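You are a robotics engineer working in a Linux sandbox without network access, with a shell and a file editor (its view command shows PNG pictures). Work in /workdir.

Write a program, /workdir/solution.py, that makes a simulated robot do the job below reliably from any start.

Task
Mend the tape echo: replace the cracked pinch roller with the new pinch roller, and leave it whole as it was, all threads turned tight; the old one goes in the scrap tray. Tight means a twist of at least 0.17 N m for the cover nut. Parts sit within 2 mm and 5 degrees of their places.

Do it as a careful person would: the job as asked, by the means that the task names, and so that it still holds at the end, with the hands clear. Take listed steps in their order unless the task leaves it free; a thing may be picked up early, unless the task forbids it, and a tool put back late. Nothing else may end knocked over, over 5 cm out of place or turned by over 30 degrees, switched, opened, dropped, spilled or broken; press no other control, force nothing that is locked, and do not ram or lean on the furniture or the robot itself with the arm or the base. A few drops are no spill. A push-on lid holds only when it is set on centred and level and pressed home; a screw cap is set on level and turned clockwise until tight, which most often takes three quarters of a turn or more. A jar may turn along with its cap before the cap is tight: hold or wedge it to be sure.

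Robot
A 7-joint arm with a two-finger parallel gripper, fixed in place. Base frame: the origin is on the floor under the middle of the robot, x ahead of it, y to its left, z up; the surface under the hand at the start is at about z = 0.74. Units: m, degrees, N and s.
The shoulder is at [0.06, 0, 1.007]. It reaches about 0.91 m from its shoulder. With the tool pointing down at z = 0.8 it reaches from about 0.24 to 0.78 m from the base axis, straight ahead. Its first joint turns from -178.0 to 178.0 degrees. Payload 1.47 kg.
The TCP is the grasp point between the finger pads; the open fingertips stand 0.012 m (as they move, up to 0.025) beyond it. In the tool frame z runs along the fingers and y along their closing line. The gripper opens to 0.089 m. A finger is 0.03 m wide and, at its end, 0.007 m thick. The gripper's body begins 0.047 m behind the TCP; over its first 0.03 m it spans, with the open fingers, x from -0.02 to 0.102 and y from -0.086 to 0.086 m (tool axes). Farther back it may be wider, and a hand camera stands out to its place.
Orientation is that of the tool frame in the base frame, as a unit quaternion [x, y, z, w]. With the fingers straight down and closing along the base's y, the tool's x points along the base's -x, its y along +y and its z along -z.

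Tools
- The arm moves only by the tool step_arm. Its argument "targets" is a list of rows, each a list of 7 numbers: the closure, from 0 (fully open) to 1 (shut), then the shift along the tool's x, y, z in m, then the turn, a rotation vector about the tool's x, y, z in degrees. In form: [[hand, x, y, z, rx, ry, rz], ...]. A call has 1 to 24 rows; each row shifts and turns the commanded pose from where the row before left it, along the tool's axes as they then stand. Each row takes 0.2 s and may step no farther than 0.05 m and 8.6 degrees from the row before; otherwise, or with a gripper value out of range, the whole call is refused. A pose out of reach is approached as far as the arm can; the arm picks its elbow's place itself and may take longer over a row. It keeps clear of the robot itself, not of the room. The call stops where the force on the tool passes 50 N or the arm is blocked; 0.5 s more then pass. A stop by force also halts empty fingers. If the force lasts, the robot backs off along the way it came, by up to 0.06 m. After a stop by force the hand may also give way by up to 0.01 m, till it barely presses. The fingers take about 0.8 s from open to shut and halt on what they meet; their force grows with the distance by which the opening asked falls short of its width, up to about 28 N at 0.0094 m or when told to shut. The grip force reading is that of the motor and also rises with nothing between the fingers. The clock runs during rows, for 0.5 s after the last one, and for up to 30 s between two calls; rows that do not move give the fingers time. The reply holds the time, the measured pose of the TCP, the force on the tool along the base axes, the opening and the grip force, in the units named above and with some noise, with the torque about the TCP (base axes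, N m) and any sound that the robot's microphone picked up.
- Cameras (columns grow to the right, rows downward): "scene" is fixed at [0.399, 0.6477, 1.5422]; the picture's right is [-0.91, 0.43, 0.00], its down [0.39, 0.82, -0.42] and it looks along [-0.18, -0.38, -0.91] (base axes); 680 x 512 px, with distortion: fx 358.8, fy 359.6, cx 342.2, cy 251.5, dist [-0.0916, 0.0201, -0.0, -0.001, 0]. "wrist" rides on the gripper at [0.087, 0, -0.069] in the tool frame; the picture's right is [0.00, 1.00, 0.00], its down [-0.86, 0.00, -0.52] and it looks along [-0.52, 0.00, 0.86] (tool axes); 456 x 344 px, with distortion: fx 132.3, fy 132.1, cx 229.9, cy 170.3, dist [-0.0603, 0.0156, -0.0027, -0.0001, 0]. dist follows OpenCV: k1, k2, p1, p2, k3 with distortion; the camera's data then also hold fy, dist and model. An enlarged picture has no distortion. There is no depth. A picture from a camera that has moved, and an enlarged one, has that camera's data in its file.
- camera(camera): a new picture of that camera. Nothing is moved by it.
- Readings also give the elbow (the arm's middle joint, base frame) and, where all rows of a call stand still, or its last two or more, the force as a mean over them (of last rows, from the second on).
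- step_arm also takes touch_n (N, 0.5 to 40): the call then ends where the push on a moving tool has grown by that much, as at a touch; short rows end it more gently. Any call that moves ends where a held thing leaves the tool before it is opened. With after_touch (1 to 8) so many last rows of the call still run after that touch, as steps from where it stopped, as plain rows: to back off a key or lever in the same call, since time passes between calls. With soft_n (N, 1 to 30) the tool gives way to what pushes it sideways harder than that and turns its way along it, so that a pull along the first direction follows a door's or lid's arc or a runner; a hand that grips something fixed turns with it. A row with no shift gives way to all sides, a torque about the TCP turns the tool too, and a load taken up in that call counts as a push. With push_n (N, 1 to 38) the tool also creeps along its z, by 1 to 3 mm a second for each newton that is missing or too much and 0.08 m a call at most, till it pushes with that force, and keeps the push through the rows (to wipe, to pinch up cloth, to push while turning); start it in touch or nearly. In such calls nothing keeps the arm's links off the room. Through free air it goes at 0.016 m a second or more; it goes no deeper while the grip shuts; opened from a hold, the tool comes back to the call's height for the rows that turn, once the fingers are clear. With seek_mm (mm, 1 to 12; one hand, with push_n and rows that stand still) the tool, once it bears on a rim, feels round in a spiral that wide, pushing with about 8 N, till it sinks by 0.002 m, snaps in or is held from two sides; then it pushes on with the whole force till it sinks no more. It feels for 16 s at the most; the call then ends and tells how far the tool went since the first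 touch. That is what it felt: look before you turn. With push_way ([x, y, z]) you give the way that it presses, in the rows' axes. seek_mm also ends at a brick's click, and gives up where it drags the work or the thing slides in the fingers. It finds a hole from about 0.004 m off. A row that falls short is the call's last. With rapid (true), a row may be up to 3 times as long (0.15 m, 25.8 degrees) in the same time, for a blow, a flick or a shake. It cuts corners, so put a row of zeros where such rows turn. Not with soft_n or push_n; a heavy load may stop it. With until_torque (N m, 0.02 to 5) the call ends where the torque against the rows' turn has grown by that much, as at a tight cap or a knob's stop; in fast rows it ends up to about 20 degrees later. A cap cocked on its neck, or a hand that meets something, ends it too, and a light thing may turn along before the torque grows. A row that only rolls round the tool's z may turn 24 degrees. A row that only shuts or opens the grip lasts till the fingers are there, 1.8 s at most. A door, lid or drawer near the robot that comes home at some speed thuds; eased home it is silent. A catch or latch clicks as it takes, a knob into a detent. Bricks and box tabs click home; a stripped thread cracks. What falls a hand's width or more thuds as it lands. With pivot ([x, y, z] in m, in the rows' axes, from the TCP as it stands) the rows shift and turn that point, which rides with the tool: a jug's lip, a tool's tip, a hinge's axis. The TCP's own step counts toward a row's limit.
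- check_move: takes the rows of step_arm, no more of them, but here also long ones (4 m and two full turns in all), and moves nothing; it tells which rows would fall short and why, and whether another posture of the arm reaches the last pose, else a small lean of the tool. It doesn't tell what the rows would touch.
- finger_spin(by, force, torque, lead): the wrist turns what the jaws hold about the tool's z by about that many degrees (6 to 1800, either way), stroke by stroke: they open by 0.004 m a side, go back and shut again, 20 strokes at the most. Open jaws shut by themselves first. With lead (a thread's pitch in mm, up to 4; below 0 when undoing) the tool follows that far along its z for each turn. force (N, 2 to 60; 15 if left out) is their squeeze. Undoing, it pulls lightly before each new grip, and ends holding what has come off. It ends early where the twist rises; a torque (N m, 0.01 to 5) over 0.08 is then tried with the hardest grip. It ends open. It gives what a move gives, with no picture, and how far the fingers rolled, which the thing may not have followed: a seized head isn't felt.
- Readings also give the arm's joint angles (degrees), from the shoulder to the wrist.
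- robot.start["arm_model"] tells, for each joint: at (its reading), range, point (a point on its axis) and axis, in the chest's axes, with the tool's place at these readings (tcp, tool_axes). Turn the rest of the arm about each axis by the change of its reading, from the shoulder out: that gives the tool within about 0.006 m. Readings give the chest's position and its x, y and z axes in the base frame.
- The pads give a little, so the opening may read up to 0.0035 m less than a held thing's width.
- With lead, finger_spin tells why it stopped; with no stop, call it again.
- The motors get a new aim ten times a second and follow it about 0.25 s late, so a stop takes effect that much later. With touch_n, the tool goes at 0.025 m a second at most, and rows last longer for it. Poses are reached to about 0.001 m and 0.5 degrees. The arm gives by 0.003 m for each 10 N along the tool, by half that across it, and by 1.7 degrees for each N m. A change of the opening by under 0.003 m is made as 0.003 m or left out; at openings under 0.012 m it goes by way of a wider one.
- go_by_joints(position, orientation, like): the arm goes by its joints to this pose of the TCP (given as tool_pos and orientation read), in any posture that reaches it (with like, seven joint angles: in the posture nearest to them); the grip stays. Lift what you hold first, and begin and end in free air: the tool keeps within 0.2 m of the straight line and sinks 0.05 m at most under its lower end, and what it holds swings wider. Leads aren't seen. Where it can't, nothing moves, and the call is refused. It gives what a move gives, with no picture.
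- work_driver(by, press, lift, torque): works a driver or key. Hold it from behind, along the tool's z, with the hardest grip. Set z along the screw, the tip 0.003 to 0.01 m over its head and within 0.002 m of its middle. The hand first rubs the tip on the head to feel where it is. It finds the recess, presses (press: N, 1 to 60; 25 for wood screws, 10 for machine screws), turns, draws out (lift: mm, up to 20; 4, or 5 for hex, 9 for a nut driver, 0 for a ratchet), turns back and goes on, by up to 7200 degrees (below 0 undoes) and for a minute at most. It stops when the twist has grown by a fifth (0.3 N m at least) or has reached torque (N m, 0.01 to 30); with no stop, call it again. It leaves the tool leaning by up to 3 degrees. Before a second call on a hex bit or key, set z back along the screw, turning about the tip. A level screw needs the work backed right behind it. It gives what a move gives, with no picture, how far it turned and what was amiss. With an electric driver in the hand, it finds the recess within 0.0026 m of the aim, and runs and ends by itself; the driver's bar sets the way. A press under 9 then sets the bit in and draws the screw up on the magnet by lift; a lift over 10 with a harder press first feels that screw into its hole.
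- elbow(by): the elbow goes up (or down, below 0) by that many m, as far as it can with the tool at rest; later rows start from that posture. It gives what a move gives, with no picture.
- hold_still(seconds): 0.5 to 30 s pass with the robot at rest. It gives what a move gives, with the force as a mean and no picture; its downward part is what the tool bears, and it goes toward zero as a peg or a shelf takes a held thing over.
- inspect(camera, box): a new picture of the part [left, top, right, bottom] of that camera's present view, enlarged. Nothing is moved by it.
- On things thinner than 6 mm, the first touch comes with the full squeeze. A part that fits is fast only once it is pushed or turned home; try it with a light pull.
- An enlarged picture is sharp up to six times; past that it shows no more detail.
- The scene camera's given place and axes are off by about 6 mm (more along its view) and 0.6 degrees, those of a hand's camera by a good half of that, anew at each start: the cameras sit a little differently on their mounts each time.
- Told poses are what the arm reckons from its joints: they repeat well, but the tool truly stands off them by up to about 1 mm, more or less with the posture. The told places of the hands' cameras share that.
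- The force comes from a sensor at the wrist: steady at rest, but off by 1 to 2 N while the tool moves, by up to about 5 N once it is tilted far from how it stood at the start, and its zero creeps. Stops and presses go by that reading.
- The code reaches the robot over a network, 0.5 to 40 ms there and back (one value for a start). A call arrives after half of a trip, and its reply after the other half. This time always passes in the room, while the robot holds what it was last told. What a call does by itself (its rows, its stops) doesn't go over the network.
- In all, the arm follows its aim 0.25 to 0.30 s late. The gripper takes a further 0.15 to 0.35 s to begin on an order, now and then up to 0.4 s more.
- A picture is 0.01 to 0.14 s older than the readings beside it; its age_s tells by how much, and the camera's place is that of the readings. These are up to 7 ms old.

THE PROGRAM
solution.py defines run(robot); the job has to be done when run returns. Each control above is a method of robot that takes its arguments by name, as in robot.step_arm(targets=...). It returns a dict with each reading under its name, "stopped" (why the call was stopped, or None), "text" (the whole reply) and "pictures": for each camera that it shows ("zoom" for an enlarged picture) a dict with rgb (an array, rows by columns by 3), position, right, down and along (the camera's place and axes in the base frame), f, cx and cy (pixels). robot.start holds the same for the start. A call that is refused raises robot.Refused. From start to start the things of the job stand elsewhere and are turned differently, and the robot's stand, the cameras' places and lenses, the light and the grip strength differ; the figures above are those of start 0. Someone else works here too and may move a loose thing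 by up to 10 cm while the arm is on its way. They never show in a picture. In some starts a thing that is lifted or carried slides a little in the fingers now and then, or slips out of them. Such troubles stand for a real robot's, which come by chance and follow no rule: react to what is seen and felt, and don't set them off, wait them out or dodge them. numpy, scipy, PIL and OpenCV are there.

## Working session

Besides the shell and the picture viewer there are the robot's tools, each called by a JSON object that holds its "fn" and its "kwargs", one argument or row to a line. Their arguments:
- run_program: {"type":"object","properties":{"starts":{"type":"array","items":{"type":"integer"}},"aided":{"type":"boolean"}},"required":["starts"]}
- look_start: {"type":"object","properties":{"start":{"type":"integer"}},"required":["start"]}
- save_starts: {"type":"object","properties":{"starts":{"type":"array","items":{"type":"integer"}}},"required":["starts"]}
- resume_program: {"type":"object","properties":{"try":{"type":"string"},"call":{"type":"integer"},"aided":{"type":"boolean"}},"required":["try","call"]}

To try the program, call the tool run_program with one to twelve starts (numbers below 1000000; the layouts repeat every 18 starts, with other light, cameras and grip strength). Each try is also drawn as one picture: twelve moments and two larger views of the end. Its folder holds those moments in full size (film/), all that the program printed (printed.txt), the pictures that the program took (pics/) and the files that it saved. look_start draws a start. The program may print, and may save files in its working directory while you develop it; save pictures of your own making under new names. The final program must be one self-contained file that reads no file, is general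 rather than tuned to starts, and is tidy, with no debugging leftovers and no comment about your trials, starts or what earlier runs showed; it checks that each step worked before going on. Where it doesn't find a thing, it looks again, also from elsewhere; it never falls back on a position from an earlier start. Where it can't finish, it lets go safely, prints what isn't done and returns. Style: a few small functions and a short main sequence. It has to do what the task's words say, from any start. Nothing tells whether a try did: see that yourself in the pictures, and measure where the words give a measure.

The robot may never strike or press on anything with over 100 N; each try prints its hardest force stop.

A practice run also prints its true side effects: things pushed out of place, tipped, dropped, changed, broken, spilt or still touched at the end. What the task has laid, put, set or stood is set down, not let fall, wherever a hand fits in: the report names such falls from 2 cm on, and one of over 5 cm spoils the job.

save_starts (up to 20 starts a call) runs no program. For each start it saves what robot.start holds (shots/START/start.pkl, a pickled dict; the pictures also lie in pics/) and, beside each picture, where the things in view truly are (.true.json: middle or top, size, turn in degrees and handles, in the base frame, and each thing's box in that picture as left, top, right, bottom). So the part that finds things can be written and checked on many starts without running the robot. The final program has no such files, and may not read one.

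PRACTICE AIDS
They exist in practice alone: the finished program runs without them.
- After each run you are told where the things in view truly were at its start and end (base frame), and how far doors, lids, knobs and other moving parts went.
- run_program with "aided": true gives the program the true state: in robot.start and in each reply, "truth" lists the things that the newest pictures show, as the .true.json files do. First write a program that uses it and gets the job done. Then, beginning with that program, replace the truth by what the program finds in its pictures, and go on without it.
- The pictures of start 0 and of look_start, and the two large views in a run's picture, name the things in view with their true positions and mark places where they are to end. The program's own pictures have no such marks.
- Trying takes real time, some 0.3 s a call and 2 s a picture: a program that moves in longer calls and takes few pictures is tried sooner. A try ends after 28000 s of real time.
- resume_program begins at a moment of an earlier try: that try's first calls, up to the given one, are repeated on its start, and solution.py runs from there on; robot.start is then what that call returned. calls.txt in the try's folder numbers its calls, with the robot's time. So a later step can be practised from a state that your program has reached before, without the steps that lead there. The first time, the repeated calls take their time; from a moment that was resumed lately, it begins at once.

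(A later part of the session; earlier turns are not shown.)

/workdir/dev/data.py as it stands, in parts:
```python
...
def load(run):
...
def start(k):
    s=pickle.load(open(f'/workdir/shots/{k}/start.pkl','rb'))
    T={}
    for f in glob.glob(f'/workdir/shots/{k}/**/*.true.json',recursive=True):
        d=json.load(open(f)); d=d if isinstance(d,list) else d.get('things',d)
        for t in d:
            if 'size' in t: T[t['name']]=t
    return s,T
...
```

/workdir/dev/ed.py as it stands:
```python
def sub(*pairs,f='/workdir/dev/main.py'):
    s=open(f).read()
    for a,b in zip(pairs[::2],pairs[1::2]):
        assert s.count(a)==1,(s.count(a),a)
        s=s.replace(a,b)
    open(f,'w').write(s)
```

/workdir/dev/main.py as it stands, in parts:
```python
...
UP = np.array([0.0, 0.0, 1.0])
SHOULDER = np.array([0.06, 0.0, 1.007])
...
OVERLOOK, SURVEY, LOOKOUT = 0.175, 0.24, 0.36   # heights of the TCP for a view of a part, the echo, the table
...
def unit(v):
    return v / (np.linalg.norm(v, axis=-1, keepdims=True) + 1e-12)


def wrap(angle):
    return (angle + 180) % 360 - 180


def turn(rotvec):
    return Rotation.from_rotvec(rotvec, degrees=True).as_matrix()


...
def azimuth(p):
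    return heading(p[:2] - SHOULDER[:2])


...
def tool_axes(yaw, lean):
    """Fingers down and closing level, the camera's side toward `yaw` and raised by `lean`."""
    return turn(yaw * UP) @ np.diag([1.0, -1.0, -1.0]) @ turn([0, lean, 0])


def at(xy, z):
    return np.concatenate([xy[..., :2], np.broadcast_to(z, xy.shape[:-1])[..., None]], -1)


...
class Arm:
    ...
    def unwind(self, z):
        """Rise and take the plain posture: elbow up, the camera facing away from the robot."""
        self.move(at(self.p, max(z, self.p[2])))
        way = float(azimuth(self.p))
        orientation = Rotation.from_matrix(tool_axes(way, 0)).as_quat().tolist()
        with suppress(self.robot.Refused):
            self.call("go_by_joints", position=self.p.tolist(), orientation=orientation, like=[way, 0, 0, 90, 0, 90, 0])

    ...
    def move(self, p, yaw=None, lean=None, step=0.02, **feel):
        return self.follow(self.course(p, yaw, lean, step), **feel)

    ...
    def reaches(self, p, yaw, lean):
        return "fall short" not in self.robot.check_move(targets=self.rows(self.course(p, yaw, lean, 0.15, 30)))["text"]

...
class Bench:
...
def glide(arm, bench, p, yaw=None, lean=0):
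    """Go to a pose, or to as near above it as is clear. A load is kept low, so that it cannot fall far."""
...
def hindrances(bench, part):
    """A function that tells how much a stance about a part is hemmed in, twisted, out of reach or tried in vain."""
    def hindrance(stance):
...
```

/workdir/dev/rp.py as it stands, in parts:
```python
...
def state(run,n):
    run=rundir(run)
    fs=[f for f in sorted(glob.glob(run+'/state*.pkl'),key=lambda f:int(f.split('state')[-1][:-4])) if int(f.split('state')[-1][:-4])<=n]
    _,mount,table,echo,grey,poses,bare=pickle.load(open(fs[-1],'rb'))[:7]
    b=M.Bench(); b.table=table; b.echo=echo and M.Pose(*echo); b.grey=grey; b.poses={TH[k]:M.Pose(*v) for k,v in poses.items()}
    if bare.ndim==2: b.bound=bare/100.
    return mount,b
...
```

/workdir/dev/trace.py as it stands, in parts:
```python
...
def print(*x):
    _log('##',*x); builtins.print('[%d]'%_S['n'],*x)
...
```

```bash
cd /workdir; cat dev/ed.py; cat dev/mkres.py; cat dev/inject.py; cat dev/x8.py; cat dev/trace.py; cat dev/mk.sh; cat dev/sumlog.sh
```

```text
def sub(*pairs,f='/workdir/dev/main.py'):
    s=open(f).read()
    for a,b in zip(pairs[::2],pairs[1::2]):
        assert s.count(a)==1,(s.count(a),a)
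        s=s.replace(a,b)
    open(f,'w').write(s)
"""mkres.py run call exp.py : build solution.py that resumes at a step boundary and runs experiment(arm,bench)"""
import sys,pickle,base64,zlib,os,json,glob
run,n=sys.argv[1:3]; rd='/workdir/runs/'+run
st=pickle.load(open('%s/state%03d.pkl'%(rd,int(n)),'rb'))
blob=base64.b64encode(zlib.compress(pickle.dumps(st))).decode()
open('/workdir/dev/extra_res.py','w').write('''
import base64,zlib
def _resume(robot):
    n,mount,table,echo,grey,poses,bound,missing,eye,sight=pickle.loads(zlib.decompress(base64.b64decode("%s")))
    TH={t.name:t for t in (TRAY,COVER,NUT,CAP,OLD_ROLLER,NEW_ROLLER)}
    _S['n']=n
    st=robot.hold_still(seconds=0.5); st=dict(st); st['pictures']={'wrist':robot.camera(camera='wrist')['pictures']['wrist']}; robot.start=st
    arm,bench=Arm(robot),Bench(); arm.mount=mount; arm.eye,arm.sight=eye,sight; arm.closure=1-arm.opening/FULL_OPENING
    bench.table,bench.echo,bench.grey,bench.bound=table,Pose(*echo),grey,bound/100.
    bench.poses={TH[k]:Pose(*v) for k,v in poses.items()}; bench.missing={TH[k]:v for k,v in missing.items()}
    experiment(arm,bench)
def _rest(arm,bench,first):
    for step in STEPS[first:]:
        if not persist(arm,bench,*step[1:]): print('FAILED',step[0]); break
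    else: print('mended')
    persist(arm,bench,stand_clear)
_run=_resume
'''%blob)
os.system('/workdir/dev/mk.sh dev/extra_res.py '+' '.join('dev/'+e for e in sys.argv[3:]))

# ======== drop injection ========
import random
_I={'left':0,'rng':random.Random(1)}
_call=Arm.call
def _inject_call(self,name,**k):
    if name=='step_arm' and self.load and _I['left'] and self.load.name in _I['who'] and 'push_n' not in k:
        rows=k['targets']; d=np.cumsum([np.linalg.norm(r[1:4]) for r in rows])
        if d[-1]<_I['after']: _I['after']-=d[-1]
        else:
            n=int(np.searchsorted(d,_I['after'])); _I['after0']=_I['after']; _I['left']-=1; _I['after']=_I['rng'].uniform(*_I['span'])
            c=1-(self.load.width+0.012)/FULL_OPENING
            f=1-(d[n]-_I['after0'])/max(np.linalg.norm(rows[n][1:4]),1e-6); rows=list(rows); rows[n]=[rows[n][0]]+[f*x for x in rows[n][1:]]
            rows=rows[:min(n+1,22)]+[[c,0,0,0,0,0,0]]*1+[[1,0,0,0,0,0,0]]*1
            self.state=self.robot.step_arm(targets=rows[:-1]); self.robot.hold_still(seconds=0.5); self.state=self.robot.step_arm(targets=rows[-1:])
            _log('!! DROP',_S['n'],self.load.name,'at',((self.held_pose().p-_I['bench'].echo.p)@_I['bench'].echo.R*1000).round(),self.state.get('heard'),self.opening)
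            part=self.load; self.lost,self.load=self.load,None; _I['dropped']=part
            raise Setback('injected drop of the %s'%part.name)
    return _call(self,name,**k)
Arm.call=_inject_call
def _arm_drop(bench,part,lo,hi):
    _I.update(left=1,who=[part.name],span=(lo,hi),bench=bench); _I['after']=_I['rng'].uniform(lo,hi)
def _trial(arm,bench,step,part,lo,hi):
    n=_S['n']; _arm_drop(bench,part,lo,hi); ok=persist(arm,bench,step,part); _I['left']=0
    print('TRIAL',step.__name__,part.name,'ok' if ok else 'FAILED',_S['n']-n,'calls'); return ok
def _truth(part): 
    t=_S['truth'][_NAMES.get(part.name,part.name)]; b=_I['bench']; return ((t['centre']-b.echo.p)@b.echo.R*1000).round(),t['tilt']
_take=take
def take(arm,bench,part):
    try: _take(arm,bench,part)
    finally:
        if _I.get('dropped') is part and not arm.lost and _I.get('lay'): print('  had lain',*_I.pop('lay')); _I['dropped']=None
_grips=grips
def grips(bench,part):
    if _I.get('dropped') is part and 'lay' not in _I: _I['lay']=_truth(part)
    return _grips(bench,part)
def _drop_at(arm,bench,part,p,lean):
    q=bench.on_echo(p).p; yaw=bench.fitting_yaw(part)
    glide(arm,bench,q-tool_axes(yaw,lean)@arm.hold.offset,yaw,lean); arm.move(q-tool_axes(yaw,lean)@arm.hold.offset,yaw,lean)
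    arm.grip(0.05); arm.robot.hold_still(seconds=0.5); bench.lose(part,q); _I['dropped']=part; _I['bench']=bench
    arm.move(arm.p+0.03*UP)
def _drops(arm,bench,part,spots):
    ok=persist(arm,bench,fetch,part)
    for p,lean in spots:
        if ok:
            n=_S['n']; _drop_at(arm,bench,part,p,lean); ok=persist(arm,bench,fetch,part); print('TRIAL',p,ok,_S['n']-n)
    return ok
def experiment(arm,bench):
    ok=_drops(arm,bench,NUT,[((-0.02,0.045,0.135),0),((-0.003,0.008,0.14),0),((-0.012,0.026,0.138),0),((-0.025,0.05,0.125),0),((-0.016,0.036,0.138),0),((0,0,0.135),0)])
    if ok: _rest(arm,bench,11)
    else: persist(arm,bench,stand_clear)


# ======== development trace ========
import builtins, pickle, time, traceback
np.set_printoptions(precision=4, suppress=True, linewidth=200)
_S={'truth':{},'n':0,'pic':0,'rec':[]}
_NAMES={'cracked roller':'cracked pinch roller','new roller':'new pinch roller'}
def _log(*x):
    with open('log.txt','a') as f: builtins.print(*x,file=f)
def print(*x):
    _log('##',*x); builtins.print('[%d]'%_S['n'],*x)
class _Proxy:
    def __init__(s,r): s._r=r; s.start=r.start; s.Refused=r.Refused
    def __getattr__(s,name):
        def f(**k):
            _S['n']+=1
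            try: r=getattr(s._r,name)(**k)
            except s._r.Refused as e: _S['n']-=1; _log('REFUSED',name,e); raise
            for t in r.get('truth',[]):
                if 'size' in t and 'centre' in t: _S['truth'][t['name']]=t
            if name=='inspect': _S['pic']=_S['n']
            if name=='check_move':
                if 'short' in r['text']: _log('  ',_S['n'],'check',r['text'][:110])
            elif 'tool_pos' in r:
                if name=='step_arm' and 'last' in _S and not r['stopped'] and 'push_n' not in k:
                    p=np.array(_S['last']['tool_pos']); R=Rotation.from_quat(_S['last']['orientation']).as_matrix()
                    for row in k['targets']: p=p+R@row[1:4]; R=R@turn(row[4:])
                    e=(np.array(r['tool_pos'])-p)*1000
                    if np.linalg.norm(e)>_S.get('verb',2): _log('  ',_S['n'],'track',e.round(1),'F',r['force'],r['tool_pos'],len(k['targets']))
                _S['last']=r
                kk={a:b for a,b in k.items() if a not in('targets','like','orientation','position')}
                if r['stopped'] or r.get('heard') or name!='step_arm' or 'push_n' in k:
                    _log('  ',_S['n'],name,kk,'t',r['clock'],r['tool_pos'],'F',r['force'],'w',r['gripper_width'],'gf',r['grip_force'],(r['stopped'] or '').replace('the force on the tool changed by as much as was asked','touch')[:60].split(';')[0],r.get('heard') or '',r.get('fingers rolled',''),r['joint angles'] if name!='step_arm' else '')
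            return r
        return f
def _err(thing,pose):
    t=_S['truth'].get(_NAMES.get(thing.name,thing.name))
    if not t or pose is None or thing.name in('tape echo',): return ''
    return 'err %s tilt %d'%(((pose.p-t['centre'])*1000).round(1),t['tilt'])
_match=match
def match(view,thing,tries,step,slack,axes=np.eye(3)):
    pose,q=_match(view,thing,tries,step,slack,axes); _S.setdefault('m',[]).append((view,pose,q)); _S['m']=_S['m'][-4:]
    return pose,q
def _see(view,thing,pose,q,more=''):
    _log('   #%d'%_S['pic'],thing.name,'q %.2f'%q,pose.p,'slant %.0f yaw %.1f'%(slant(pose.R),heading(pose.R[:,2 if thing.round else 0])),_err(thing,pose),more)
    _S['rec'].append((_S['pic'],thing.name,pose.p,pose.R,q,view.eye,view.axes,view.f,view.centre,dict(_S['truth']))); pickle.dump(_S['rec'],open('rec.pkl','wb'))
def _wrap(name,show=lambda a,r:''):
    g=globals()[name]
    def f(*a,**k):
        r=g(*a,**k); _log(' ',_S['n'],name,*[x.name for x in a if isinstance(x,Thing)],show(a,r)); return r
    globals()[name]=f
_wrap('best_stance',lambda a,r:'at %s rel %.0f lean %.0f x %.3f %s'%(r[0],wrap(azimuth(r[0])-r[1]),r[2],r[3][0],_gap((*a[:3],r[0]),r[1:])))
def _gap(a,r):
    H=a[1].heights(a[2]); R=tool_axes(*r[:2]); p=a[3]-R@r[2]
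    im=np.clip((H-a[1].table)*800+(H>a[1].table)*40,0,255).astype('u1'); im=cv2.cvtColor(im,cv2.COLOR_GRAY2BGR); im[~a[1].tabletop(),0]=90
    c=lambda p:tuple(int(x) for x in((p[1]+.9)/CELL,(p[0]+.9)/CELL)); cv2.line(im,c(a[3]),c(a[3]+0.1*R[:,0]),(0,0,255)); cv2.imwrite('map%03d.png'%_S['n'],im[225:,75:][::-1,::-1])
    return [int(sum(cost*((q[:,2]<widened(H,m)[cell(q)]-.002).any()) for m,cost in CROWDING)) for q in (p+piece@R.T for piece in hand_shape(gap_for(a[2])))]
_recognise=recognise
def recognise(view,bench,thing,*a,**k):
    r=_recognise(view,bench,thing,*a,**k)
    with open('log.txt','rb+') as f: f.seek(-1,2); f.truncate()
    _log('M %.2f'%r[1],'D %.2f'%bench.doubt(thing,r[0].p) if thing not in bench.poses else '')
    return r
_sight=sight
def sight(view,thing,*a,**k):
    pose,q=_sight(view,thing,*a,**k); _see(view,thing,pose,q); return pose,q
_check_hold=check_hold
def check_hold(arm):
    _S['m']=[]; r=_check_hold(arm)
    if not _S['m']: _log('   held by faces',arm.opening); return r
    v=_S['m'][0][0]; _see(v,arm.load,arm.held_pose(),max(m[2] for m in _S['m']),'hold %s tilt %.1f kept %.2f slid %.2f'%((arm.hold.offset*1000).round(1),arm.hold.tilt,_S['m'][0][2],_S['m'][1][2])); return r
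_wrap('pin_down',lambda a,r:'%s %s M %.2f'%(r[0].p,_err(a[2],r[0]),r[1]))
_wrap('changes',lambda a,r:[_err(a[2],x) for x in r])
_wrap('touch_top',lambda a,r:'%.4f vs %.4f'%(r,a[1][2]))
_persist=persist
def persist(arm,bench,step,*things):
    _log('=====',_S['n'],step.__name__,*[t.name for t in things],'t',arm.state['clock'])
    pickle.dump((_S['n'],arm.mount,bench.table,bench.echo and tuple(bench.echo),bench.grey,{k.name:tuple(v) for k,v in bench.poses.items()},(bench.bound*100).round().astype('u1'),{k.name:v for k,v in bench.missing.items()},arm.eye,arm.sight),open('state%03d.pkl'%_S['n'],'wb'))
    r=_persist(arm,bench,step,*things)
    if step is calibrate: _log('  mount',arm.mount,'table %.4f'%bench.table,'echo',bench.echo and bench.echo.p)
    return r
_run=run
def run(robot):
    try: _run(_Proxy(robot))
    except Exception: print(traceback.format_exc()[-900:])
#!/bin/bash
cd /workdir; cat dev/main.py dev/trace.py "$@" > solution.py; python3 -c "import solution"
#!/bin/bash
# sumlog.sh run from to : condensed log
awk -v a=${2:-0} -v b=${3:-9999} '{n=$1; if($1=="=====")n=$2; gsub("#","",n); if(n+0>0)c=n+0; if(c>=a&&c<=b)print}' /workdir/runs/$1/log.txt | sed -e 's/stopped in row/row/; s/step_arm //; s/ slant / s/; s/ yaw / y/; s/\[ /[/g; s/  */ /g' | cut -c1-${4:-150}
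```

```bash
cd /workdir; python3 - <<'E'
import sys; sys.path.insert(0,'dev')
from ed import sub
sub('''    hindrance = hindrances(bench, part)
    for stance, _ in sorted(stances, key=lambda entry: hindrance(entry[0]) - entry[1])[:25]:
        p = stance.middle - tool_axes(stance.yaw, stance.lean) @ stance.offset
        if hindrance(stance) < 1000 and all(arm.reaches(p + rise * UP, stance.yaw, stance.lean) for rise in (0, 0.06)):
            bench.failures.append(stance)
            return stance
''','''    hindrance, beyond = hindrances(bench, part), []
    for stance, _ in sorted(stances, key=lambda entry: hindrance(entry[0]) - entry[1]):
        middle, yaw, lean, offset = stance
        if hindrance(stance) > 999 or any(other.middle[0] == middle[0] and other.lean == lean
                                          and abs(wrap(other.yaw - yaw)) < 25 for other in beyond):
            continue
        if all(arm.reaches(middle - tool_axes(yaw, lean) @ offset + rise * UP, yaw, lean) for rise in (0, 0.06)):
            bench.failures.append(stance)
            return stance
        beyond.append(stance)
''')
E
dev/sumlog.sh 039_start16 690 760 170 | head -90
```

```text
 #690 cover nut q 0.76 [0.4386 0.3289 0.8207] s0 y36.0 err [-0.4 -0.1 -0.3] tilt 180 M 0.49 D 0.00
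 #691 cover nut q 0.22 [0.4441 0.5233 0.7555] s32 y81.6 err [ 5.1 194.3 -65.5] tilt 180 M 0.00 D 0.00
 #692 cover nut q 0.17 [0.6669 0.211 0.7512] s90 y-141.0 err [227.9 -118. -69.8] tilt 180 M 0.00 D 0.00
 693 track [-31.8 -69.9 0.6] F [1.2, 1.2, -0.3] [0.4426, 0.4036, 0.9153] 10
 #694 cover nut q 0.31 [0.4679 0.4795 0.7512] s90 y-61.7 err [28.9 150.5 -69.8] tilt 180 M 0.00 D 0.00
 #696 cover nut q 0.68 [0.4401 0.3288 0.8195] s0 y27.9 err [1.1 -0.2 -1.5] tilt 180 M 0.43 D 0.00
 #699 cover nut q 0.72 [0.4388 0.3301 0.8232] s180 y-102.5 err [-0.2 1.1 2.2] tilt 180 M 0.43 D 0.00
 700 pin_down cover nut [0.439 0.3284 0.8207] err [-0. -0.6 -0.3] tilt 180 M 0.43
 #703 tape echo q 0.55 [0.398 0.283 0.7398] s0 y-55.6 
 #703 tape echo q 0.90 [0.4054 0.2879 0.7399] s0 y-55.5 
 #705 cover nut q 0.59 [0.4382 0.3293 0.8208] s180 y-101.4 err [-0.8 0.3 -0.2] tilt 180 M 0.32 
 707 best_stance cover nut at [0.4382 0.3293 0.8207] rel 7 lean 0 x -0.003 [3, 3, 0, 0, 0, 0]
 #711 cover nut q 0.61 [0.4379 0.3288 0.8209] s180 y-156.2 err [-1.1 -0.2 -0.1] tilt 180 M 0.33 
## had lain [-15. 51. 81.] 180
 #716 cover nut q 0.67 [0.4377 0.3291 0.8328] s179 y-127.6 err [-0.3 0.1 -0.2] tilt 180 hold [-2.7 -0.4 20.1] tilt -179.2 kept 0.65 slid 0.67
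 718 best_stance cover nut at [0.324 0.504 0.7477] rel 2 lean 6 x -0.003 [0, 0, 0, 0, 0, 0]
 #720 cover nut q 0.67 [0.3242 0.5047 0.7845] s175 y63.8 err [-0.8 -0.3 -0.5] tilt 174 hold [-2.7 -0.3 20.1] tilt -178.7 kept 0.67 slid 0.67
 722 {'touch_n': 2.5} t 1098.9 [0.3244, 0.5048, 0.7682] F [0.4, 1.2, 0.1] w 0.0239 gf 27.9 row 11: touch 
 #727 tape echo q 0.55 [0.398 0.2827 0.7397] s0 y-55.6 
 #727 tape echo q 0.92 [0.4056 0.2877 0.7399] s0 y-55.6 
 729 track [ 2.3 -15.7 0.6] F [1.0, 1.4, -0.7] [0.3262, 0.4887, 0.9153] 10
 #730 cover nut q 0.61 [0.3248 0.5045 0.7468] s180 y-123.9 err [-0.2 0.5 -1.2] tilt 174 M 0.29 
 731 check would fall short: row 1, 2 (row 1: joint 6 at its end (1 is at the shoulder); short by 0.071 m and 16.0 degree
 732 check would fall short: row 1, 2 (row 1: joint 6 at its end (1 is at the shoulder); short by 0.071 m and 19.0 degree
 733 check would fall short: row 1, 2 (row 1: joint 6 at its end (1 is at the shoulder); short by 0.071 m and 22.0 degree
 734 check would fall short: row 1, 2 (row 1: joint 6 at its end (1 is at the shoulder); short by 0.071 m and 26.0 degree
 735 check would fall short: row 1, 2, 3 (row 1: joint 6 at its end (1 is at the shoulder); short by 0.046 m and 20.0 deg
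 736 check would fall short: row 1, 2, 3 (row 1: joint 6 at its end (1 is at the shoulder); short by 0.047 m and 23.0 deg
 737 check would fall short: row 1, 2, 3 (row 1: joint 6 at its end (1 is at the shoulder); short by 0.046 m and 25.0 deg
 738 check would fall short: row 1, 2, 3 (row 1: joint 6 at its end (1 is at the shoulder); short by 0.044 m and 26.0 deg
 739 check would fall short: row 1, 2, 3, 4 (row 1: joint 6 at its end (1 is at the shoulder); short by 0.034 m and 22.0 
 740 check would fall short: row 1, 2, 3, 4 (row 1: joint 6 at its end (1 is at the shoulder); short by 0.032 m and 23.0 
 741 check would fall short: row 1, 2 (row 1: joint 6 at its end (1 is at the shoulder); short by 0.071 m and 15.0 degree
 742 check would fall short: row 1, 2, 3, 4 (row 1: joint 6 at its end (1 is at the shoulder); short by 0.034 m and 26.0 
 743 check would fall short: row 1, 2, 3, 4, 5 (row 1: joint 6 at its end (1 is at the shoulder); short by 0.027 m and 23
 744 check would fall short: row 1, 2, 3, 4, 5 (row 1: joint 6 at its end (1 is at the shoulder); short by 0.025 m and 24
 745 check would fall short: row 1, 2, 3, 4, 5 (row 1: joint 6, 7 at its end (1 is at the shoulder); short by 0.024 m and
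 746 check would fall short: row 1, 2 (row 1: joint 6 at its end (1 is at the shoulder); short by 0.071 m and 16.0 degree
 747 check would fall short: row 1, 2 (row 1: joint 6 at its end (1 is at the shoulder); short by 0.071 m and 16.0 degree
 748 check would fall short: row 1, 2 (row 1: joint 6 at its end (1 is at the shoulder); short by 0.071 m and 19.0 degree
 749 check would fall short: row 1, 2 (row 1: joint 6 at its end (1 is at the shoulder); short by 0.071 m and 22.0 degree
 750 check would fall short: row 1, 2 (row 1: joint 6 at its end (1 is at the shoulder); short by 0.071 m and 26.0 degree
 751 check would fall short: row 1, 2, 3 (row 1: joint 6 at its end (1 is at the shoulder); short by 0.045 m and 19.0 deg
 752 check would fall short: row 1, 2 (row 1: joint 6 at its end (1 is at the shoulder); short by 0.071 m and 16.0 degree
 753 check would fall short: row 1, 2, 3 (row 1: joint 6 at its end (1 is at the shoulder); short by 0.046 m and 22.0 deg
 754 check would fall short: row 1, 2 (row 1: joint 6 at its end (1 is at the shoulder); short by 0.071 m and 19.0 degree
 755 check would fall short: row 1, 2, 3 (row 1: joint 6 at its end (1 is at the shoulder); short by 0.046 m and 25.0 deg
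## Setback: the hand cannot get there with the cover nut
 #759 tape echo q 0.54 [0.3977 0.2826 0.7398] s0 y-55.6 
 #759 tape echo q 0.91 [0.4055 0.2878 0.74 ] s0 y-55.6 
```

```bash
cd /workdir; python3 - <<'E'
import pickle,glob
st=pickle.load(open(glob.glob('shots/*/start.pkl')[0],'rb'))
for k,v in st['arm_model'].items(): print(k,v)
E
grep -n "^ *73[0-2]\|^72[6-9]\|^73[0-2]" runs/039_start16/calls.txt | cut -c1-900; grep -c . runs/039_start16/calls.txt; grep " 73[12] check" runs/039_start16/log.txt
```

```text
at [-42.01, -14.87, 21.79, 107.07, 5.46, 86.84, 158.85]
range [[-175.0, 175.0], [-116.0, 118.0], [-175.0, 175.0], [-3.0, 181.0], [-175.0, 175.0], [-95.0, 178.0], [-175.0, 175.0]]
point [[0.06, 0.0, 0.0], [0.06, 0.0, 0.0], [0.0041, 0.0503, 0.2832], [0.0522, 0.0333, 0.2957], [0.3777, -0.085, 0.3536], [0.3777, -0.085, 0.3536], [0.4485, -0.1125, 0.2565]]
axis [[0.0, 0.0, 1.0], [0.6692, 0.7431, 0.0], [-0.1906, 0.1717, 0.9665], [0.3548, 0.9301, -0.0952], [0.9309, -0.3609, -0.056], [0.3614, 0.9324, -0.0003], [-0.001, 0.0, -1.0]]
slides [False, False, False, False, False, False, False]
tcp [0.4484, -0.1125, 0.1067]
tool_axes [[-1.0, 0.0007, 0.001], [0.0007, 1.0, 0.0], [-0.001, 0.0, -1.0]]
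726:726 1106.4 s step_arm
727:727 1106.4 s inspect
728:728 1106.8 s inspect
729:729 1109.3 s step_arm
730:730 1109.3 s inspect
731:731 1110.6 s check_move
732:732 1110.6 s check_move
983
   731 check would fall short: row 1, 2 (row 1: joint 6 at its end (1 is at the shoulder); short by 0.071 m and 16.0 degree
   732 check would fall short: row 1, 2 (row 1: joint 6 at its end (1 is at the shoulder); short by 0.071 m and 19.0 degree
```

```bash
cd /workdir; grep -n "go_by_joints\|finger_spin\|hold_still" runs/039_start16/log.txt | cut -c1-260 | tail; ls runs/039_start16 | head -30; dev/sumlog.sh 039_start16 756 990 150 | grep -v "check would\|tape echo q" | head -40
```

```text
1:   272 hold_still {'seconds': 0.5} t 552.2 [0.4059, 0.2872, 0.9144] F [0.9, 0.3, -0.3] w 0.0752 gf 0.1    [26.3, -0.3, 13.2, 126.5, 0.5, 53.8, -84.9]
9:   293 hold_still {'seconds': 0.5} t 577.1 [0.4332, 0.3303, 0.8971] F [1.2, 0.5, -0.2] w 0.0499 gf 0.1    [25.7, 10.1, 16.6, 117.1, -3.9, 53.1, 10.0]
47:   383 hold_still {'seconds': 0.5} t 697.3 [0.41, 0.2941, 0.9007] F [1.4, 0.8, -0.3] w 0.0499 gf 0.1    [68.1, 2.2, -28.2, 126.3, 1.3, 51.5, 4.6]
77:   447 hold_still {'seconds': 0.5} t 779.4 [0.4205, 0.3112, 0.8984] F [1.4, 1.0, -0.4] w 0.0504 gf 0.0    [4.9, 49.3, 64.8, 84.5, 134.7, -74.7, -140.6]
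178:   643 hold_still {'seconds': 0.5} t 1011.3 [0.4332, 0.3376, 0.8842] F [1.2, 1.3, -0.3] w 0.0504 gf 0.1    [19.5, 47.8, 43.6, 72.8, 147.7, -71.9, -150.6]
198:   683 hold_still {'seconds': 0.5} t 1054.7 [0.4296, 0.3236, 0.8988] F [1.1, 1.3, -0.3] w 0.0497 gf 0.1    [5.3, 58.5, 74.2, 79.7, 124.1, -82.5, -136.4]
calls.txt
film
film.png
log.txt
map280.png
map320.png
map331.png
map345.png
map356.png
map370.png
map409.png
map420.png
map434.png
map576.png
map587.png
map605.png
map616.png
map630.png
map670.png
map707.png
map718.png
pics
printed.txt
rec.pkl
solution.py
state273.pkl
state294.pkl
state384.pkl
state448.pkl
state644.pkl
 761 track [ 3.8 -17.8 -1.1] F [1.2, 1.1, -0.5] [0.3286, 0.4867, 0.9136] 10
 #762 cover nut q 0.62 [0.3246 0.5045 0.7468] s180 y-133.7 err [-0.4 0.5 -1.2] tilt 174 M 0.30 
## Setback: the hand cannot get there with the cover nut
 789 track [-0.8 -1.1 -13.4] F [1.0, 1.1, -0.4] [0.3279, 0.4858, 0.9304] 8
 794 track [ 3.9 -19.1 -1.5] F [1.0, 1.4, -0.5] [0.3285, 0.4854, 0.9132] 10
 #795 cover nut q 0.64 [0.3248 0.5046 0.7468] s180 y-136.0 err [-0.2 0.6 -1.2] tilt 174 M 0.32 
## Setback: the hand cannot get there with the cover nut
 822 track [-0.5 0.2 -17.8] F [0.9, 1.1, -0.7] [0.3282, 0.4856, 0.9258] 8
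 827 track [ 2.5 -15.7 0.6] F [1.1, 1.3, -0.7] [0.3272, 0.4889, 0.9153] 10
 #828 cover nut q 0.62 [0.3245 0.5046 0.7468] s180 y-122.1 err [-0.5 0.6 -1.2] tilt 174 M 0.30 
## Setback: the hand cannot get there with the cover nut
 859 track [ 3.5 -16.3 0.2] F [1.1, 1.1, -0.6] [0.328, 0.4883, 0.9149] 10
 #860 cover nut q 0.62 [0.3245 0.5045 0.7468] s180 y-127.7 err [-0.5 0.5 -1.2] tilt 174 M 0.30 
## Setback: the hand cannot get there with the cover nut
 891 track [ 4.5 -18.3 -0. ] F [1.1, 1.2, -0.5] [0.329, 0.4862, 0.9147] 10
 #892 cover nut q 0.60 [0.3243 0.5045 0.7468] s180 y-140.5 err [-0.7 0.5 -1.2] tilt 174 M 0.28 
## Setback: the hand cannot get there with the cover nut
 923 track [ 4.6 -17.3 -0. ] F [1.2, 1.3, -0.5] [0.3289, 0.4871, 0.9147] 10
 #924 cover nut q 0.63 [0.3245 0.5046 0.7468] s180 y-132.2 err [-0.5 0.6 -1.2] tilt 174 M 0.31 
## Setback: the hand cannot get there with the cover nut
 955 track [ 4.8 -18.1 -1.3] F [1.0, 1.3, -0.7] [0.3293, 0.4865, 0.9134] 10
 #956 cover nut q 0.63 [0.3245 0.5046 0.7468] s180 y-136.4 err [-0.5 0.6 -1.2] tilt 174 M 0.32 
## Setback: the hand cannot get there with the cover nut
## TRIAL (-0.016, 0.036, 0.138) False 302
===== 981 stand_clear t 1179.1
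 982 track [-0.2 -1.5 -32. ] F [1.0, 1.3, -0.4] [0.3291, 0.485, 0.9327] 5
```

```bash
cd /workdir; python3 - <<'E'
import sys; sys.path.insert(0,'dev')
from ed import sub
sub('''    glide(arm, bench, at(SHOULDER[:2] + unit(way) * np.clip(far, 0.3, limit), z),
          azimuth(place) if yaw is None else yaw, np.clip(150 * (far - limit - 0.03), 0, 25))
''','''    stance = (at(SHOULDER[:2] + unit(way) * np.clip(far, 0.3, limit), z),
              azimuth(place) if yaw is None else yaw, np.clip(150 * (far - limit - 0.03), 0, 25))
    glide(arm, bench, *stance)
    if arm.flipped and not arm.load:
        arm.unwind(bench.table + LOOKOUT)
        glide(arm, bench, *stance)
''','''    def call(self, name, **arguments):
''','''    @property
    def flipped(self):
        """Whether the wrist has turned over, as it may under a steep lean; it then has little room to move."""
        return self.state["joint angles"][5] < 0

    def call(self, name, **arguments):
''','''        self.move(at(self.p, max(z, self.p[2])))
        way = float(azimuth(self.p))
        orientation = Rotation.from_matrix(tool_axes(way, 0)).as_quat().tolist()
        with suppress(self.robot.Refused):
            self.call("go_by_joints", position=self.p.tolist(), orientation=orientation, like=[way, 0, 0, 90, 0, 90, 0])
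''','''        self.move(at(self.p, max(z, self.p[2])))
        way, far = float(azimuth(self.p)), np.linalg.norm((self.p - SHOULDER)[:2])
        p = at(SHOULDER + turn(way * UP)[:, 0] * np.clip(far, 0.35, 0.52), max(z, self.p[2]))
        orientation = Rotation.from_matrix(tool_axes(way, 0)).as_quat().tolist()
        with suppress(self.robot.Refused):
            self.call("go_by_joints", position=p.tolist(), orientation=orientation, like=[way, 0, 0, 90, 0, 90, 0])
''')
E
dev/sumlog.sh 039_start16 384 448 170 | grep -v "tape echo q"; python3 dev/mkres.py 026_start16 271 inject.py x8.py
```

```text
===== 384 fetch cover nut t 698.6
 390 changes cover nut ['err [-49.6 -77.6 29.7] tilt 90', 'err [-12.5 -7.6 -4.3] tilt 90', 'err [3.5 8.4 -4.3] tilt 90', 'err [-162.5 124.4 -78.3] tilt 90', 'err [-150.5 
 #391 cover nut q 0.26 [0.4 0.2789 0.8592] s90 y-63.6 err [-55. -86.1 34.2] tilt 90 M 0.00 D 0.00
 #392 cover nut q 0.52 [0.4496 0.3596 0.8252] s90 y138.5 err [-5.4 -5.4 0.2] tilt 90 M 0.22 D 0.00
 #393 cover nut q 0.54 [0.459 0.3674 0.8252] s90 y119.6 err [4. 2.4 0.2] tilt 90 M 0.27 D 0.00
 #394 cover nut q 0.08 [0.301 0.4836 0.7512] s90 y-139.8 err [-154. 118.6 -73.8] tilt 90 M 0.00 D 0.00
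 #395 cover nut q 0.03 [0.2996 0.5008 0.7467] s0 y77.8 err [-155.4 135.8 -78.3] tilt 90 M 0.00 D 0.00
 #396 cover nut q 0.31 [0.4285 0.3606 0.8207] s0 y32.0 err [-26.5 -4.4 -4.3] tilt 90 M 0.00 D 0.00
 #398 cover nut q 0.62 [0.4557 0.3653 0.8259] s90 y124.0 err [0.7 0.3 0.9] tilt 90 M 0.40 D 0.00
 #401 cover nut q 0.68 [0.455 0.3643 0.8247] s90 y123.4 err [-0. -0.7 -0.3] tilt 90 M 0.34 D 0.00
 402 pin_down cover nut [0.4552 0.3651 0.8252] err [0.2 0.1 0.2] tilt 90 M 0.37
 #407 cover nut q 0.63 [0.4548 0.3652 0.8252] s90 y122.8 err [-0.2 0.2 0.2] tilt 90 M 0.32 
 409 best_stance cover nut at [0.4548 0.3652 0.8252] rel -80 lean -30 x 0.000 [1, 1, 0, 0, 0, 0]
 #413 cover nut q 0.78 [0.4548 0.3652 0.8253] s90 y124.1 err [-0.2 0.2 0.3] tilt 90 M 0.56 
## had lain [-36. 85. 85.] 90
 #418 cover nut q 0.73 [0.4542 0.3651 0.8374] s90 y122.6 err [-0.8 0.1 0.4] tilt 90 hold [0. -0.1 22.2] tilt 60.1 kept 0.73 slid 0.73
 420 best_stance cover nut at [0.316 0.5 0.7534] rel 33 lean 54 x 0.000 [0, 0, 0, 0, 0, 0]
 #422 cover nut q 0.75 [0.3159 0.5002 0.7915] s6 y30.4 err [-0.1 0.2 0.5] tilt 6 hold [0.1 -0.2 22.2] tilt 60.1 kept 0.75 slid 0.75
 424 {'touch_n': 2.5} t 746.5 [0.3003, 0.4911, 0.7666] F [0.3, 1.5, 0.7] w 0.0223 gf 27.9 row 12: touch 
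 431 track [1.7 -8.1 -0. ] F [1.4, 0.9, -0.3] [0.3175, 0.4922, 0.9147] 10
 #432 cover nut q 0.76 [0.3155 0.5012 0.7468] s0 y72.8 err [-0.5 0.2 -0.2] tilt 0 M 0.47 
 434 best_stance cover nut at [0.3155 0.5012 0.7467] rel -1 lean 0 x 0.000 [0, 0, 0, 0, 0, 0]
 #438 cover nut q 0.70 [0.3151 0.5014 0.7468] s0 y69.9 err [-0.9 0.4 -0.2] tilt 0 M 0.49 
 #443 cover nut q 0.73 [0.3143 0.5012 0.7584] s1 y-120.3 err [-0.7 0.2 -0.6] tilt 0 hold [-0. -0.3 20.6] tilt -0.6 kept 0.71 slid 0.73
## TRIAL (-0.003, 0.008, 0.14) True 64
 447 hold_still {'seconds': 0.5} t 779.4 [0.4205, 0.3112, 0.8984] F [1.4, 1.0, -0.4] w 0.0504 gf 0.0 [4.9, 49.3, 64.8, 84.5, 134.7, -74.7, -140.6]
===== 448 fetch cover nut t 780.7
```

{"fn": "resume_program", "kwargs": {
  "try": "026_start16",
  "call": 271,
  "aided": true
}}

```text
start 16: the program ran to its end; ended at 1431 s after 565 calls; force stops 0; side effects: none; picture: runs/040_start16/film.png
truly, at the start (base frame, m): tape echo middle [0.436, 0.308, 0.8], turned -56.0 degrees; new pinch roller middle [0.343, 0.622, 0.747], turned -119.0 degrees; head cover middle [0.406, 0.288, 0.827], turned -56.0 degrees; cover nut middle [0.406, 0.288, 0.855], turned -56.0 degrees; scrap tray top [0.467, 0.527, 0.744], turned 117.0 degrees; tape echo time knob middle [0.362, 0.258, 0.778], turned to 135.0 degrees (shut 0.0, open 270.0); tape echo repeat knob middle [0.385, 0.223, 0.778], turned to 135.0 degrees (shut 0.0, open 270.0)
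truly, at the end (base frame, m): tape echo middle [0.435, 0.308, 0.8], turned -56.0 degrees; head cover middle [0.406, 0.287, 0.827], turned -56.0 degrees; cover nut middle [0.406, 0.288, 0.855], turned -170.0 degrees; cracked pinch roller middle [0.468, 0.526, 0.751], turned 105.0 degrees; scrap tray top [0.468, 0.527, 0.744], turned 117.0 degrees; badge tin middle [0.555, 0.11, 0.749], turned -33.0 degrees; memory stick pack middle [0.626, 0.18, 0.748], turned 39.0 degrees; scrap tray middle [0.468, 0.527, 0.753], turned 117.0 degrees; cased cassette middle [0.727, 0.263, 0.775], turned 45.0 degrees; blue card box left front ear middle [0.624, 0.057, 0.741], turned to -0.0 degrees (shut 90.0, open 0.0); blue card box left side middle [0.696, 0.129, 0.741], turned to 0.0 degrees (shut 90.0, open 0.0); blue card box left back ear middle [0.766, 0.199, 0.741], turned to 0.0 degrees (shut 90.0, open 0.0)
truly, parts that move: tape echo time knob turns from 0 (shut) to 270 (open) degrees: 135 at the start, 135 to 135 on the way, 135 at the end; tape echo repeat knob turns from 0 (shut) to 270 (open) degrees: 135 at the start, 135 to 135 on the way, 135 at the end; tape echo mix knob turns from 0 (shut) to 270 (open) degrees: 135 at the start, 135 to 135 on the way, 135 at the end; blue card box left front ear turns from 90 (shut) to 0 (open) degrees: -0 at the start, -0 to -0 on the way, -0 at the end; blue card box left side turns from 90 (shut) to 0 (open) degrees: 0 at the start, 0 to 0 on the way, 0 at the end; blue card box left back ear turns from 90 (shut) to 0 (open) degrees: 0 at the start, 0 to 0 on the way, 0 at the end; blue card box left lid wing turns from 90 (shut) to 0 (open) degrees: 0 at the start, 0 to 0 on the way, 0 at the end; blue card box front wall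 turns from 90 (shut) to 0 (open) degrees: -0 at the start, -0 to -0 on the way, -0 at the end
[437] Setback: the cover nut is not to be seen
[481]   had lain [-13.  41.  77.] 57
[557] TRIAL (-0.02, 0.045, 0.135) True 268
[592]   had lain [-36.  -0. 119.] 90
[618] TRIAL (-0.003, 0.008, 0.14) True 61
[657]   had lain [-12.  26. 115.] 0
[658] TRIAL (-0.012, 0.026, 0.138) True 40
[695]   had lain [-23.  50.  81.] 0
[696] TRIAL (-0.025, 0.05, 0.125) True 38
[750]   had lain [ -8. 214.   7.] 0
[751] TRIAL (-0.016, 0.036, 0.138) True 55
[788]   had lain [ -0.   1. 121.] 0
[789] TRIAL (0, 0, 0.135) True 38
[834] mended
```

```bash
cd /workdir; dev/sumlog.sh 040_start16 272 560 170 | grep -v "tape echo q" | grep -v "M 0.00" | cut -c1-170 | head -120
```

```text
 272 hold_still {'seconds': 0.5} t 552.2 [0.4059, 0.2872, 0.9144] F [0.9, 0.6, -0.3] w 0.0752 gf 0.1 [26.3, -0.3, 13.2, 126.5, 0.5, 53.8, -84.9]
===== 273 fetch cover nut t 552.2
 #278 cover nut q 0.82 [0.4434 0.3565 0.8248] s11 y-46.8 err [-0.6 0.5 3.8] tilt 0 M 0.54 
 280 best_stance cover nut at [0.4434 0.3565 0.8248] rel -1 lean 0 x 0.000 [1, 1, 0, 0, 0, 0]
 #284 cover nut q 0.67 [0.4449 0.357 0.8227] s0 y102.0 err [0.9 1. 1.7] tilt 0 M 0.43 
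 #289 cover nut q 0.76 [0.4431 0.3558 0.833 ] s2 y-139.5 err [-0.9 -0.2 0. ] tilt 0 hold [-2.2 -0.2 21.9] tilt -1.6 kept 0.56 slid 0.76
 293 hold_still {'seconds': 0.5} t 576.2 [0.4336, 0.3307, 0.8968] F [1.3, 0.4, -0.3] w 0.0499 gf 0.1 [25.6, 10.6, 16.5, 116.4, -3.5, 53.9, 10.0]
===== 294 fetch cover nut t 577.6
 300 changes cover nut ['err [-26.4 -33.4 37.7] tilt 57', 'err [2.7 2.5 -4.8] tilt 57', 'err [18.7 40.5 3.7] tilt 57', 'err [-3.3 30.5 3.7] tilt 57', 'err [-17.3 4.5 -4.8
 #302 cover nut q 0.60 [0.4316 0.3212 0.8186] s55 y-146.6 err [-0.4 0.2 1.6] tilt 57 M 0.32 D 0.00
 #309 cover nut q 0.81 [0.4313 0.3212 0.8155] s56 y-146.7 err [-0.7 0.2 -1.5] tilt 57 M 0.49 D 0.00
 #315 cover nut q 0.53 [0.4319 0.3224 0.8271] s122 y36.2 err [-0.1 1.4 10.1] tilt 57 M 0.21 D 0.00
 #324 cover nut q 0.79 [0.4674 0.526 0.7507] s0 y87.9 err [35.4 205. -66.3] tilt 57 M 0.45 D 0.30
 #326 cover nut q 0.49 [0.6509 0.2009 0.7512] s90 y39.3 err [218.9 -120.1 -65.8] tilt 57 M 0.31 D 0.15
 #328 cover nut q 0.47 [0.654 0.204 0.7512] s90 y-141.4 err [222. -117. -65.8] tilt 57 M 0.23 D 0.15
 #330 cover nut q 0.45 [0.0247 0.498 0.7531] s122 y43.0 err [-407.3 177. -63.9] tilt 57 M 0.24 D 0.15
 #340 cover nut q 0.66 [0.4312 0.3207 0.8186] s52 y-146.4 err [-0.8 -0.3 1.6] tilt 57 M 0.36 D 0.00
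 #341 cover nut q 0.46 [0.6012 0.1614 0.7512] s90 y-141.0 err [169.2 -159.6 -65.8] tilt 57 M 0.27 D 0.15
 #342 cover nut q 0.83 [0.4672 0.5259 0.7507] s0 y70.5 err [35.2 204.9 -66.3] tilt 57 M 0.51 D 0.30
 #345 cover nut q 0.48 [0.6012 0.1613 0.7512] s90 y-141.1 err [169.2 -159.7 -65.8] tilt 57 M 0.29 D 0.15
 #348 cover nut q 0.68 [0.432 0.322 0.8186] s56 y-145.7 err [0. 1. 1.6] tilt 57 M 0.44 D 0.00
 #350 cover nut q 0.79 [0.4314 0.3209 0.8157] s56 y-146.8 err [-0.6 -0.1 -1.3] tilt 57 M 0.48 D 0.00
 #353 cover nut q 0.71 [0.4318 0.3206 0.8154] s57 y-146.8 err [-0.2 -0.4 -1.6] tilt 57 M 0.40 D 0.00
 354 pin_down cover nut [0.4317 0.3209 0.8187] err [-0.3 -0.1 1.7] tilt 57 M 0.44
 #356 cover nut q 0.80 [0.4313 0.321 0.8151] s56 y-146.8 err [-0.7 0. -1.9] tilt 57 M 0.48 D 0.00
 #359 cover nut q 0.70 [0.4282 0.3174 0.8153] s124 y33.2 err [-3.8 -3.6 -1.7] tilt 57 M 0.37 D 0.00
 #369 cover nut q 0.81 [0.4678 0.526 0.7507] s0 y134.2 err [35.8 205. -66.3] tilt 57 M 0.43 D 0.30
 #370 cover nut q 0.47 [0.61 0.1694 0.7512] s90 y42.5 err [178. -151.6 -65.8] tilt 57 M 0.23 D 0.15
 #375 cover nut q 0.45 [0.6508 0.2025 0.7512] s90 y40.6 err [218.8 -118.5 -65.8] tilt 57 M 0.13 D 0.15
 #385 cover nut q 0.70 [0.4311 0.3223 0.8186] s54 y-145.4 err [-0.9 1.3 1.6] tilt 57 M 0.39 D 0.00
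 #387 cover nut q 0.61 [0.611 0.1723 0.7531] s53 y-60.4 err [179. -148.7 -63.9] tilt 57 M 0.29 D 0.15
 #388 cover nut q 0.69 [0.4309 0.3224 0.8186] s53 y-145.2 err [-1.1 1.4 1.6] tilt 57 M 0.40 D 0.00
 #391 cover nut q 0.47 [0.4366 0.5754 0.7512] s90 y-62.8 err [ 4.6 254.4 -65.8] tilt 57 M 0.07 D 0.15
 #397 cover nut q 0.78 [0.4313 0.3212 0.8155] s56 y-146.6 err [-0.7 0.2 -1.5] tilt 57 M 0.47 D 0.00
 #402 cover nut q 0.78 [0.4311 0.3211 0.8148] s56 y-147.1 err [-0.9 0.1 -2.2] tilt 57 M 0.47 D 0.00
 #415 cover nut q 0.52 [0.597 0.1657 0.7512] s90 y-141.5 err [165. -155.3 -65.8] tilt 57 M 0.30 D 0.15
 #416 cover nut q 0.47 [0.6292 0.1917 0.7512] s90 y40.8 err [197.2 -129.3 -65.8] tilt 57 M 0.23 D 0.15
 #417 cover nut q 0.60 [0.623 0.1867 0.7512] s90 y-140.1 err [191. -134.3 -65.8] tilt 57 M 0.37 D 0.15
 #418 cover nut q 0.62 [0.4316 0.3187 0.8186] s52 y-146.0 err [-0.4 -2.3 1.6] tilt 57 M 0.27 D 0.00
 #420 cover nut q 0.51 [0.5969 0.1656 0.7512] s90 y-141.4 err [164.9 -155.4 -65.8] tilt 57 M 0.29 D 0.15
 #421 cover nut q 0.49 [0.6137 0.1521 0.7512] s90 y129.1 err [181.7 -168.9 -65.8] tilt 57 M 0.10 D 0.15
 #430 cover nut q 0.46 [0.6241 0.1727 0.7512] s90 y134.2 err [192.1 -148.3 -65.8] tilt 57 M 0.20 D 0.15
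 #431 cover nut q 0.45 [0.6041 0.1677 0.7531] s131 y111.6 err [172.1 -153.3 -63.9] tilt 57 M 0.19 D 0.15
 #434 cover nut q 0.47 [0.1424 0.2295 0.7512] s90 y87.4 err [-289.6 -91.5 -65.8] tilt 57 M 0.27 D 0.15
## Setback: the cover nut is not to be seen
 444 changes cover nut ['err [-26.4 -33.4 37.7] tilt 57', 'err [2.7 2.5 -4.8] tilt 57', 'err [-3.3 28.5 3.7] tilt 57', 'err [18.7 40.5 3.7] tilt 57', 'err [-21.3 20.5 -4.
 #446 cover nut q 0.60 [0.4316 0.3213 0.8186] s56 y-146.5 err [-0.4 0.3 1.6] tilt 57 M 0.32 D 0.00
 #453 cover nut q 0.80 [0.4316 0.3212 0.8153] s56 y-146.9 err [-0.4 0.2 -1.7] tilt 57 M 0.48 D 0.00
 #456 cover nut q 0.67 [0.4281 0.3171 0.8151] s124 y33.5 err [-3.9 -3.9 -1.9] tilt 57 M 0.34 D 0.00
 #460 cover nut q 0.48 [0.4261 0.3183 0.8122] s0 y104.1 err [-5.9 -2.7 -4.8] tilt 57 M 0.28 D 0.00
 #462 cover nut q 0.78 [0.4316 0.3212 0.817 ] s56 y-146.2 err [-0.4 0.2 -0. ] tilt 57 M 0.52 D 0.00
 #465 cover nut q 0.69 [0.4317 0.3208 0.8159] s57 y-146.9 err [-0.3 -0.2 -1.1] tilt 57 M 0.38 D 0.00
 466 pin_down cover nut [0.4317 0.3212 0.8187] err [-0.3 0.2 1.7] tilt 57 M 0.45
 #471 cover nut q 0.60 [0.4318 0.3215 0.8186] s56 y-145.0 err [-0.2 0.5 1.6] tilt 57 M 0.31 
 473 best_stance cover nut at [0.4318 0.3215 0.8187] rel 6 lean 0 x -0.011 [3, 7, 1, 0, 0, 0]
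 #477 cover nut q 0.66 [0.426 0.3193 0.8186] s128 y33.9 err [-6. -1.7 1.6] tilt 57 M 0.42 
## had lain [-13. 41. 77.] 57
 #482 cover nut q 0.57 [0.4294 0.3214 0.8304] s114 y35.4 err [-0.6 -0.6 1.4] tilt 57 hold [-7.9 0.2 20.2] tilt 113.7 kept 0.41 slid 0.57
 484 best_stance cover nut at [0.284 0.468 0.7518] rel -56 lean 18 x -0.008 [0, 0, 0, 0, 0, 0]
 #486 cover nut q 0.58 [0.283 0.4679 0.7882] s96 y120.0 err [0. -2.1 1.2] tilt 75 hold [-8.1 -0.8 20.2] tilt 113.8 kept 0.53 slid 0.58
 488 {'touch_n': 2.5} t 805.7 [0.2845, 0.4696, 0.7747] F [1.7, 0.9, 0.2] w 0.0221 gf 27.8 row 11: touch 
 #496 cover nut q 0.63 [0.2862 0.4671 0.7512] s90 y-60.3 err [-0.8 0.1 0.2] tilt 90 M 0.34 
 498 best_stance cover nut at [0.2862 0.4671 0.7512] rel 124 lean 0 x 0.000 [0, 0, 0, 0, 1, 0]
 #502 cover nut q 0.59 [0.2866 0.4675 0.7512] s90 y-60.7 err [-0.4 0.5 0.2] tilt 90 M 0.42 
 #507 cover nut q 0.66 [0.2869 0.4675 0.7629] s90 y-60.3 err [-0.1 0.5 -0.1] tilt 90 hold [0.3 -0.3 21.1] tilt 90.3 kept 0.64 slid 0.66
 509 best_stance cover nut at [0.284 0.468 0.7519] rel 4 lean -6 x 0.000 [0, 0, 0, 0, 0, 0]
 #511 cover nut q 0.65 [0.2841 0.4675 0.7883] s96 y60.1 err [-0.9 -0.5 0.3] tilt 96 hold [0.2 -0.4 21.1] tilt 90.1 kept 0.62 slid 0.65
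 513 {'touch_n': 2.5} t 843.0 [0.2854, 0.4699, 0.7728] F [1.3, 0.7, 0.3] w 0.0221 gf 27.8 row 11: touch 
 #521 cover nut q 0.52 [0.2838 0.4676 0.7512] s90 y58.0 err [-0.2 -0.4 0.2] tilt 90 M 0.31 
 523 best_stance cover nut at [0.2838 0.4676 0.7512] rel 6 lean -30 x 0.000 [0, 0, 0, 0, 1, 0]
 #527 cover nut q 0.66 [0.284 0.4678 0.7512] s90 y60.6 err [-0. -0.2 0.2] tilt 90 M 0.52 
 #532 cover nut q 0.72 [0.2833 0.468 0.7633] s90 y57.8 err [-0.7 0. 0.3] tilt 90 hold [-0.1 -0.2 21.6] tilt 60.4 kept 0.68 slid 0.72
 534 best_stance cover nut at [0.288 0.476 0.7537] rel 49 lean 54 x -0.000 [0, 0, 0, 0, 0, 1]
 #536 cover nut q 0.72 [0.2879 0.4758 0.7918] s6 y13.6 err [-0.1 -0.2 -0.2] tilt 7 hold [0.1 -0.2 21.5] tilt 60.2 kept 0.72 slid 0.65
 538 {'touch_n': 2.5} t 878.2 [0.2716, 0.4718, 0.7668] F [0.5, 1.6, 0.9] w 0.0223 gf 27.6 row 11: touch 
 #546 cover nut q 0.77 [0.287 0.4775 0.7468] s0 y42.7 err [0. 0.5 -0.2] tilt 0 M 0.47 
 548 best_stance cover nut at [0.287 0.4774 0.7467] rel 0 lean 0 x 0.000 [0, 0, 0, 0, 0, 0]
 #552 cover nut q 0.73 [0.287 0.4774 0.7467] s0 y172.9 err [-0. 0.4 -0.3] tilt 0 M 0.53 
 #557 cover nut q 0.68 [0.287 0.478 0.7584] s0 y116.1 err [0. -0. -0.6] tilt 0 hold [0.6 -0.3 20.3] tilt 0.0 kept 0.67 slid 0.68
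## TRIAL (-0.02, 0.045, 0.135) True 268
```

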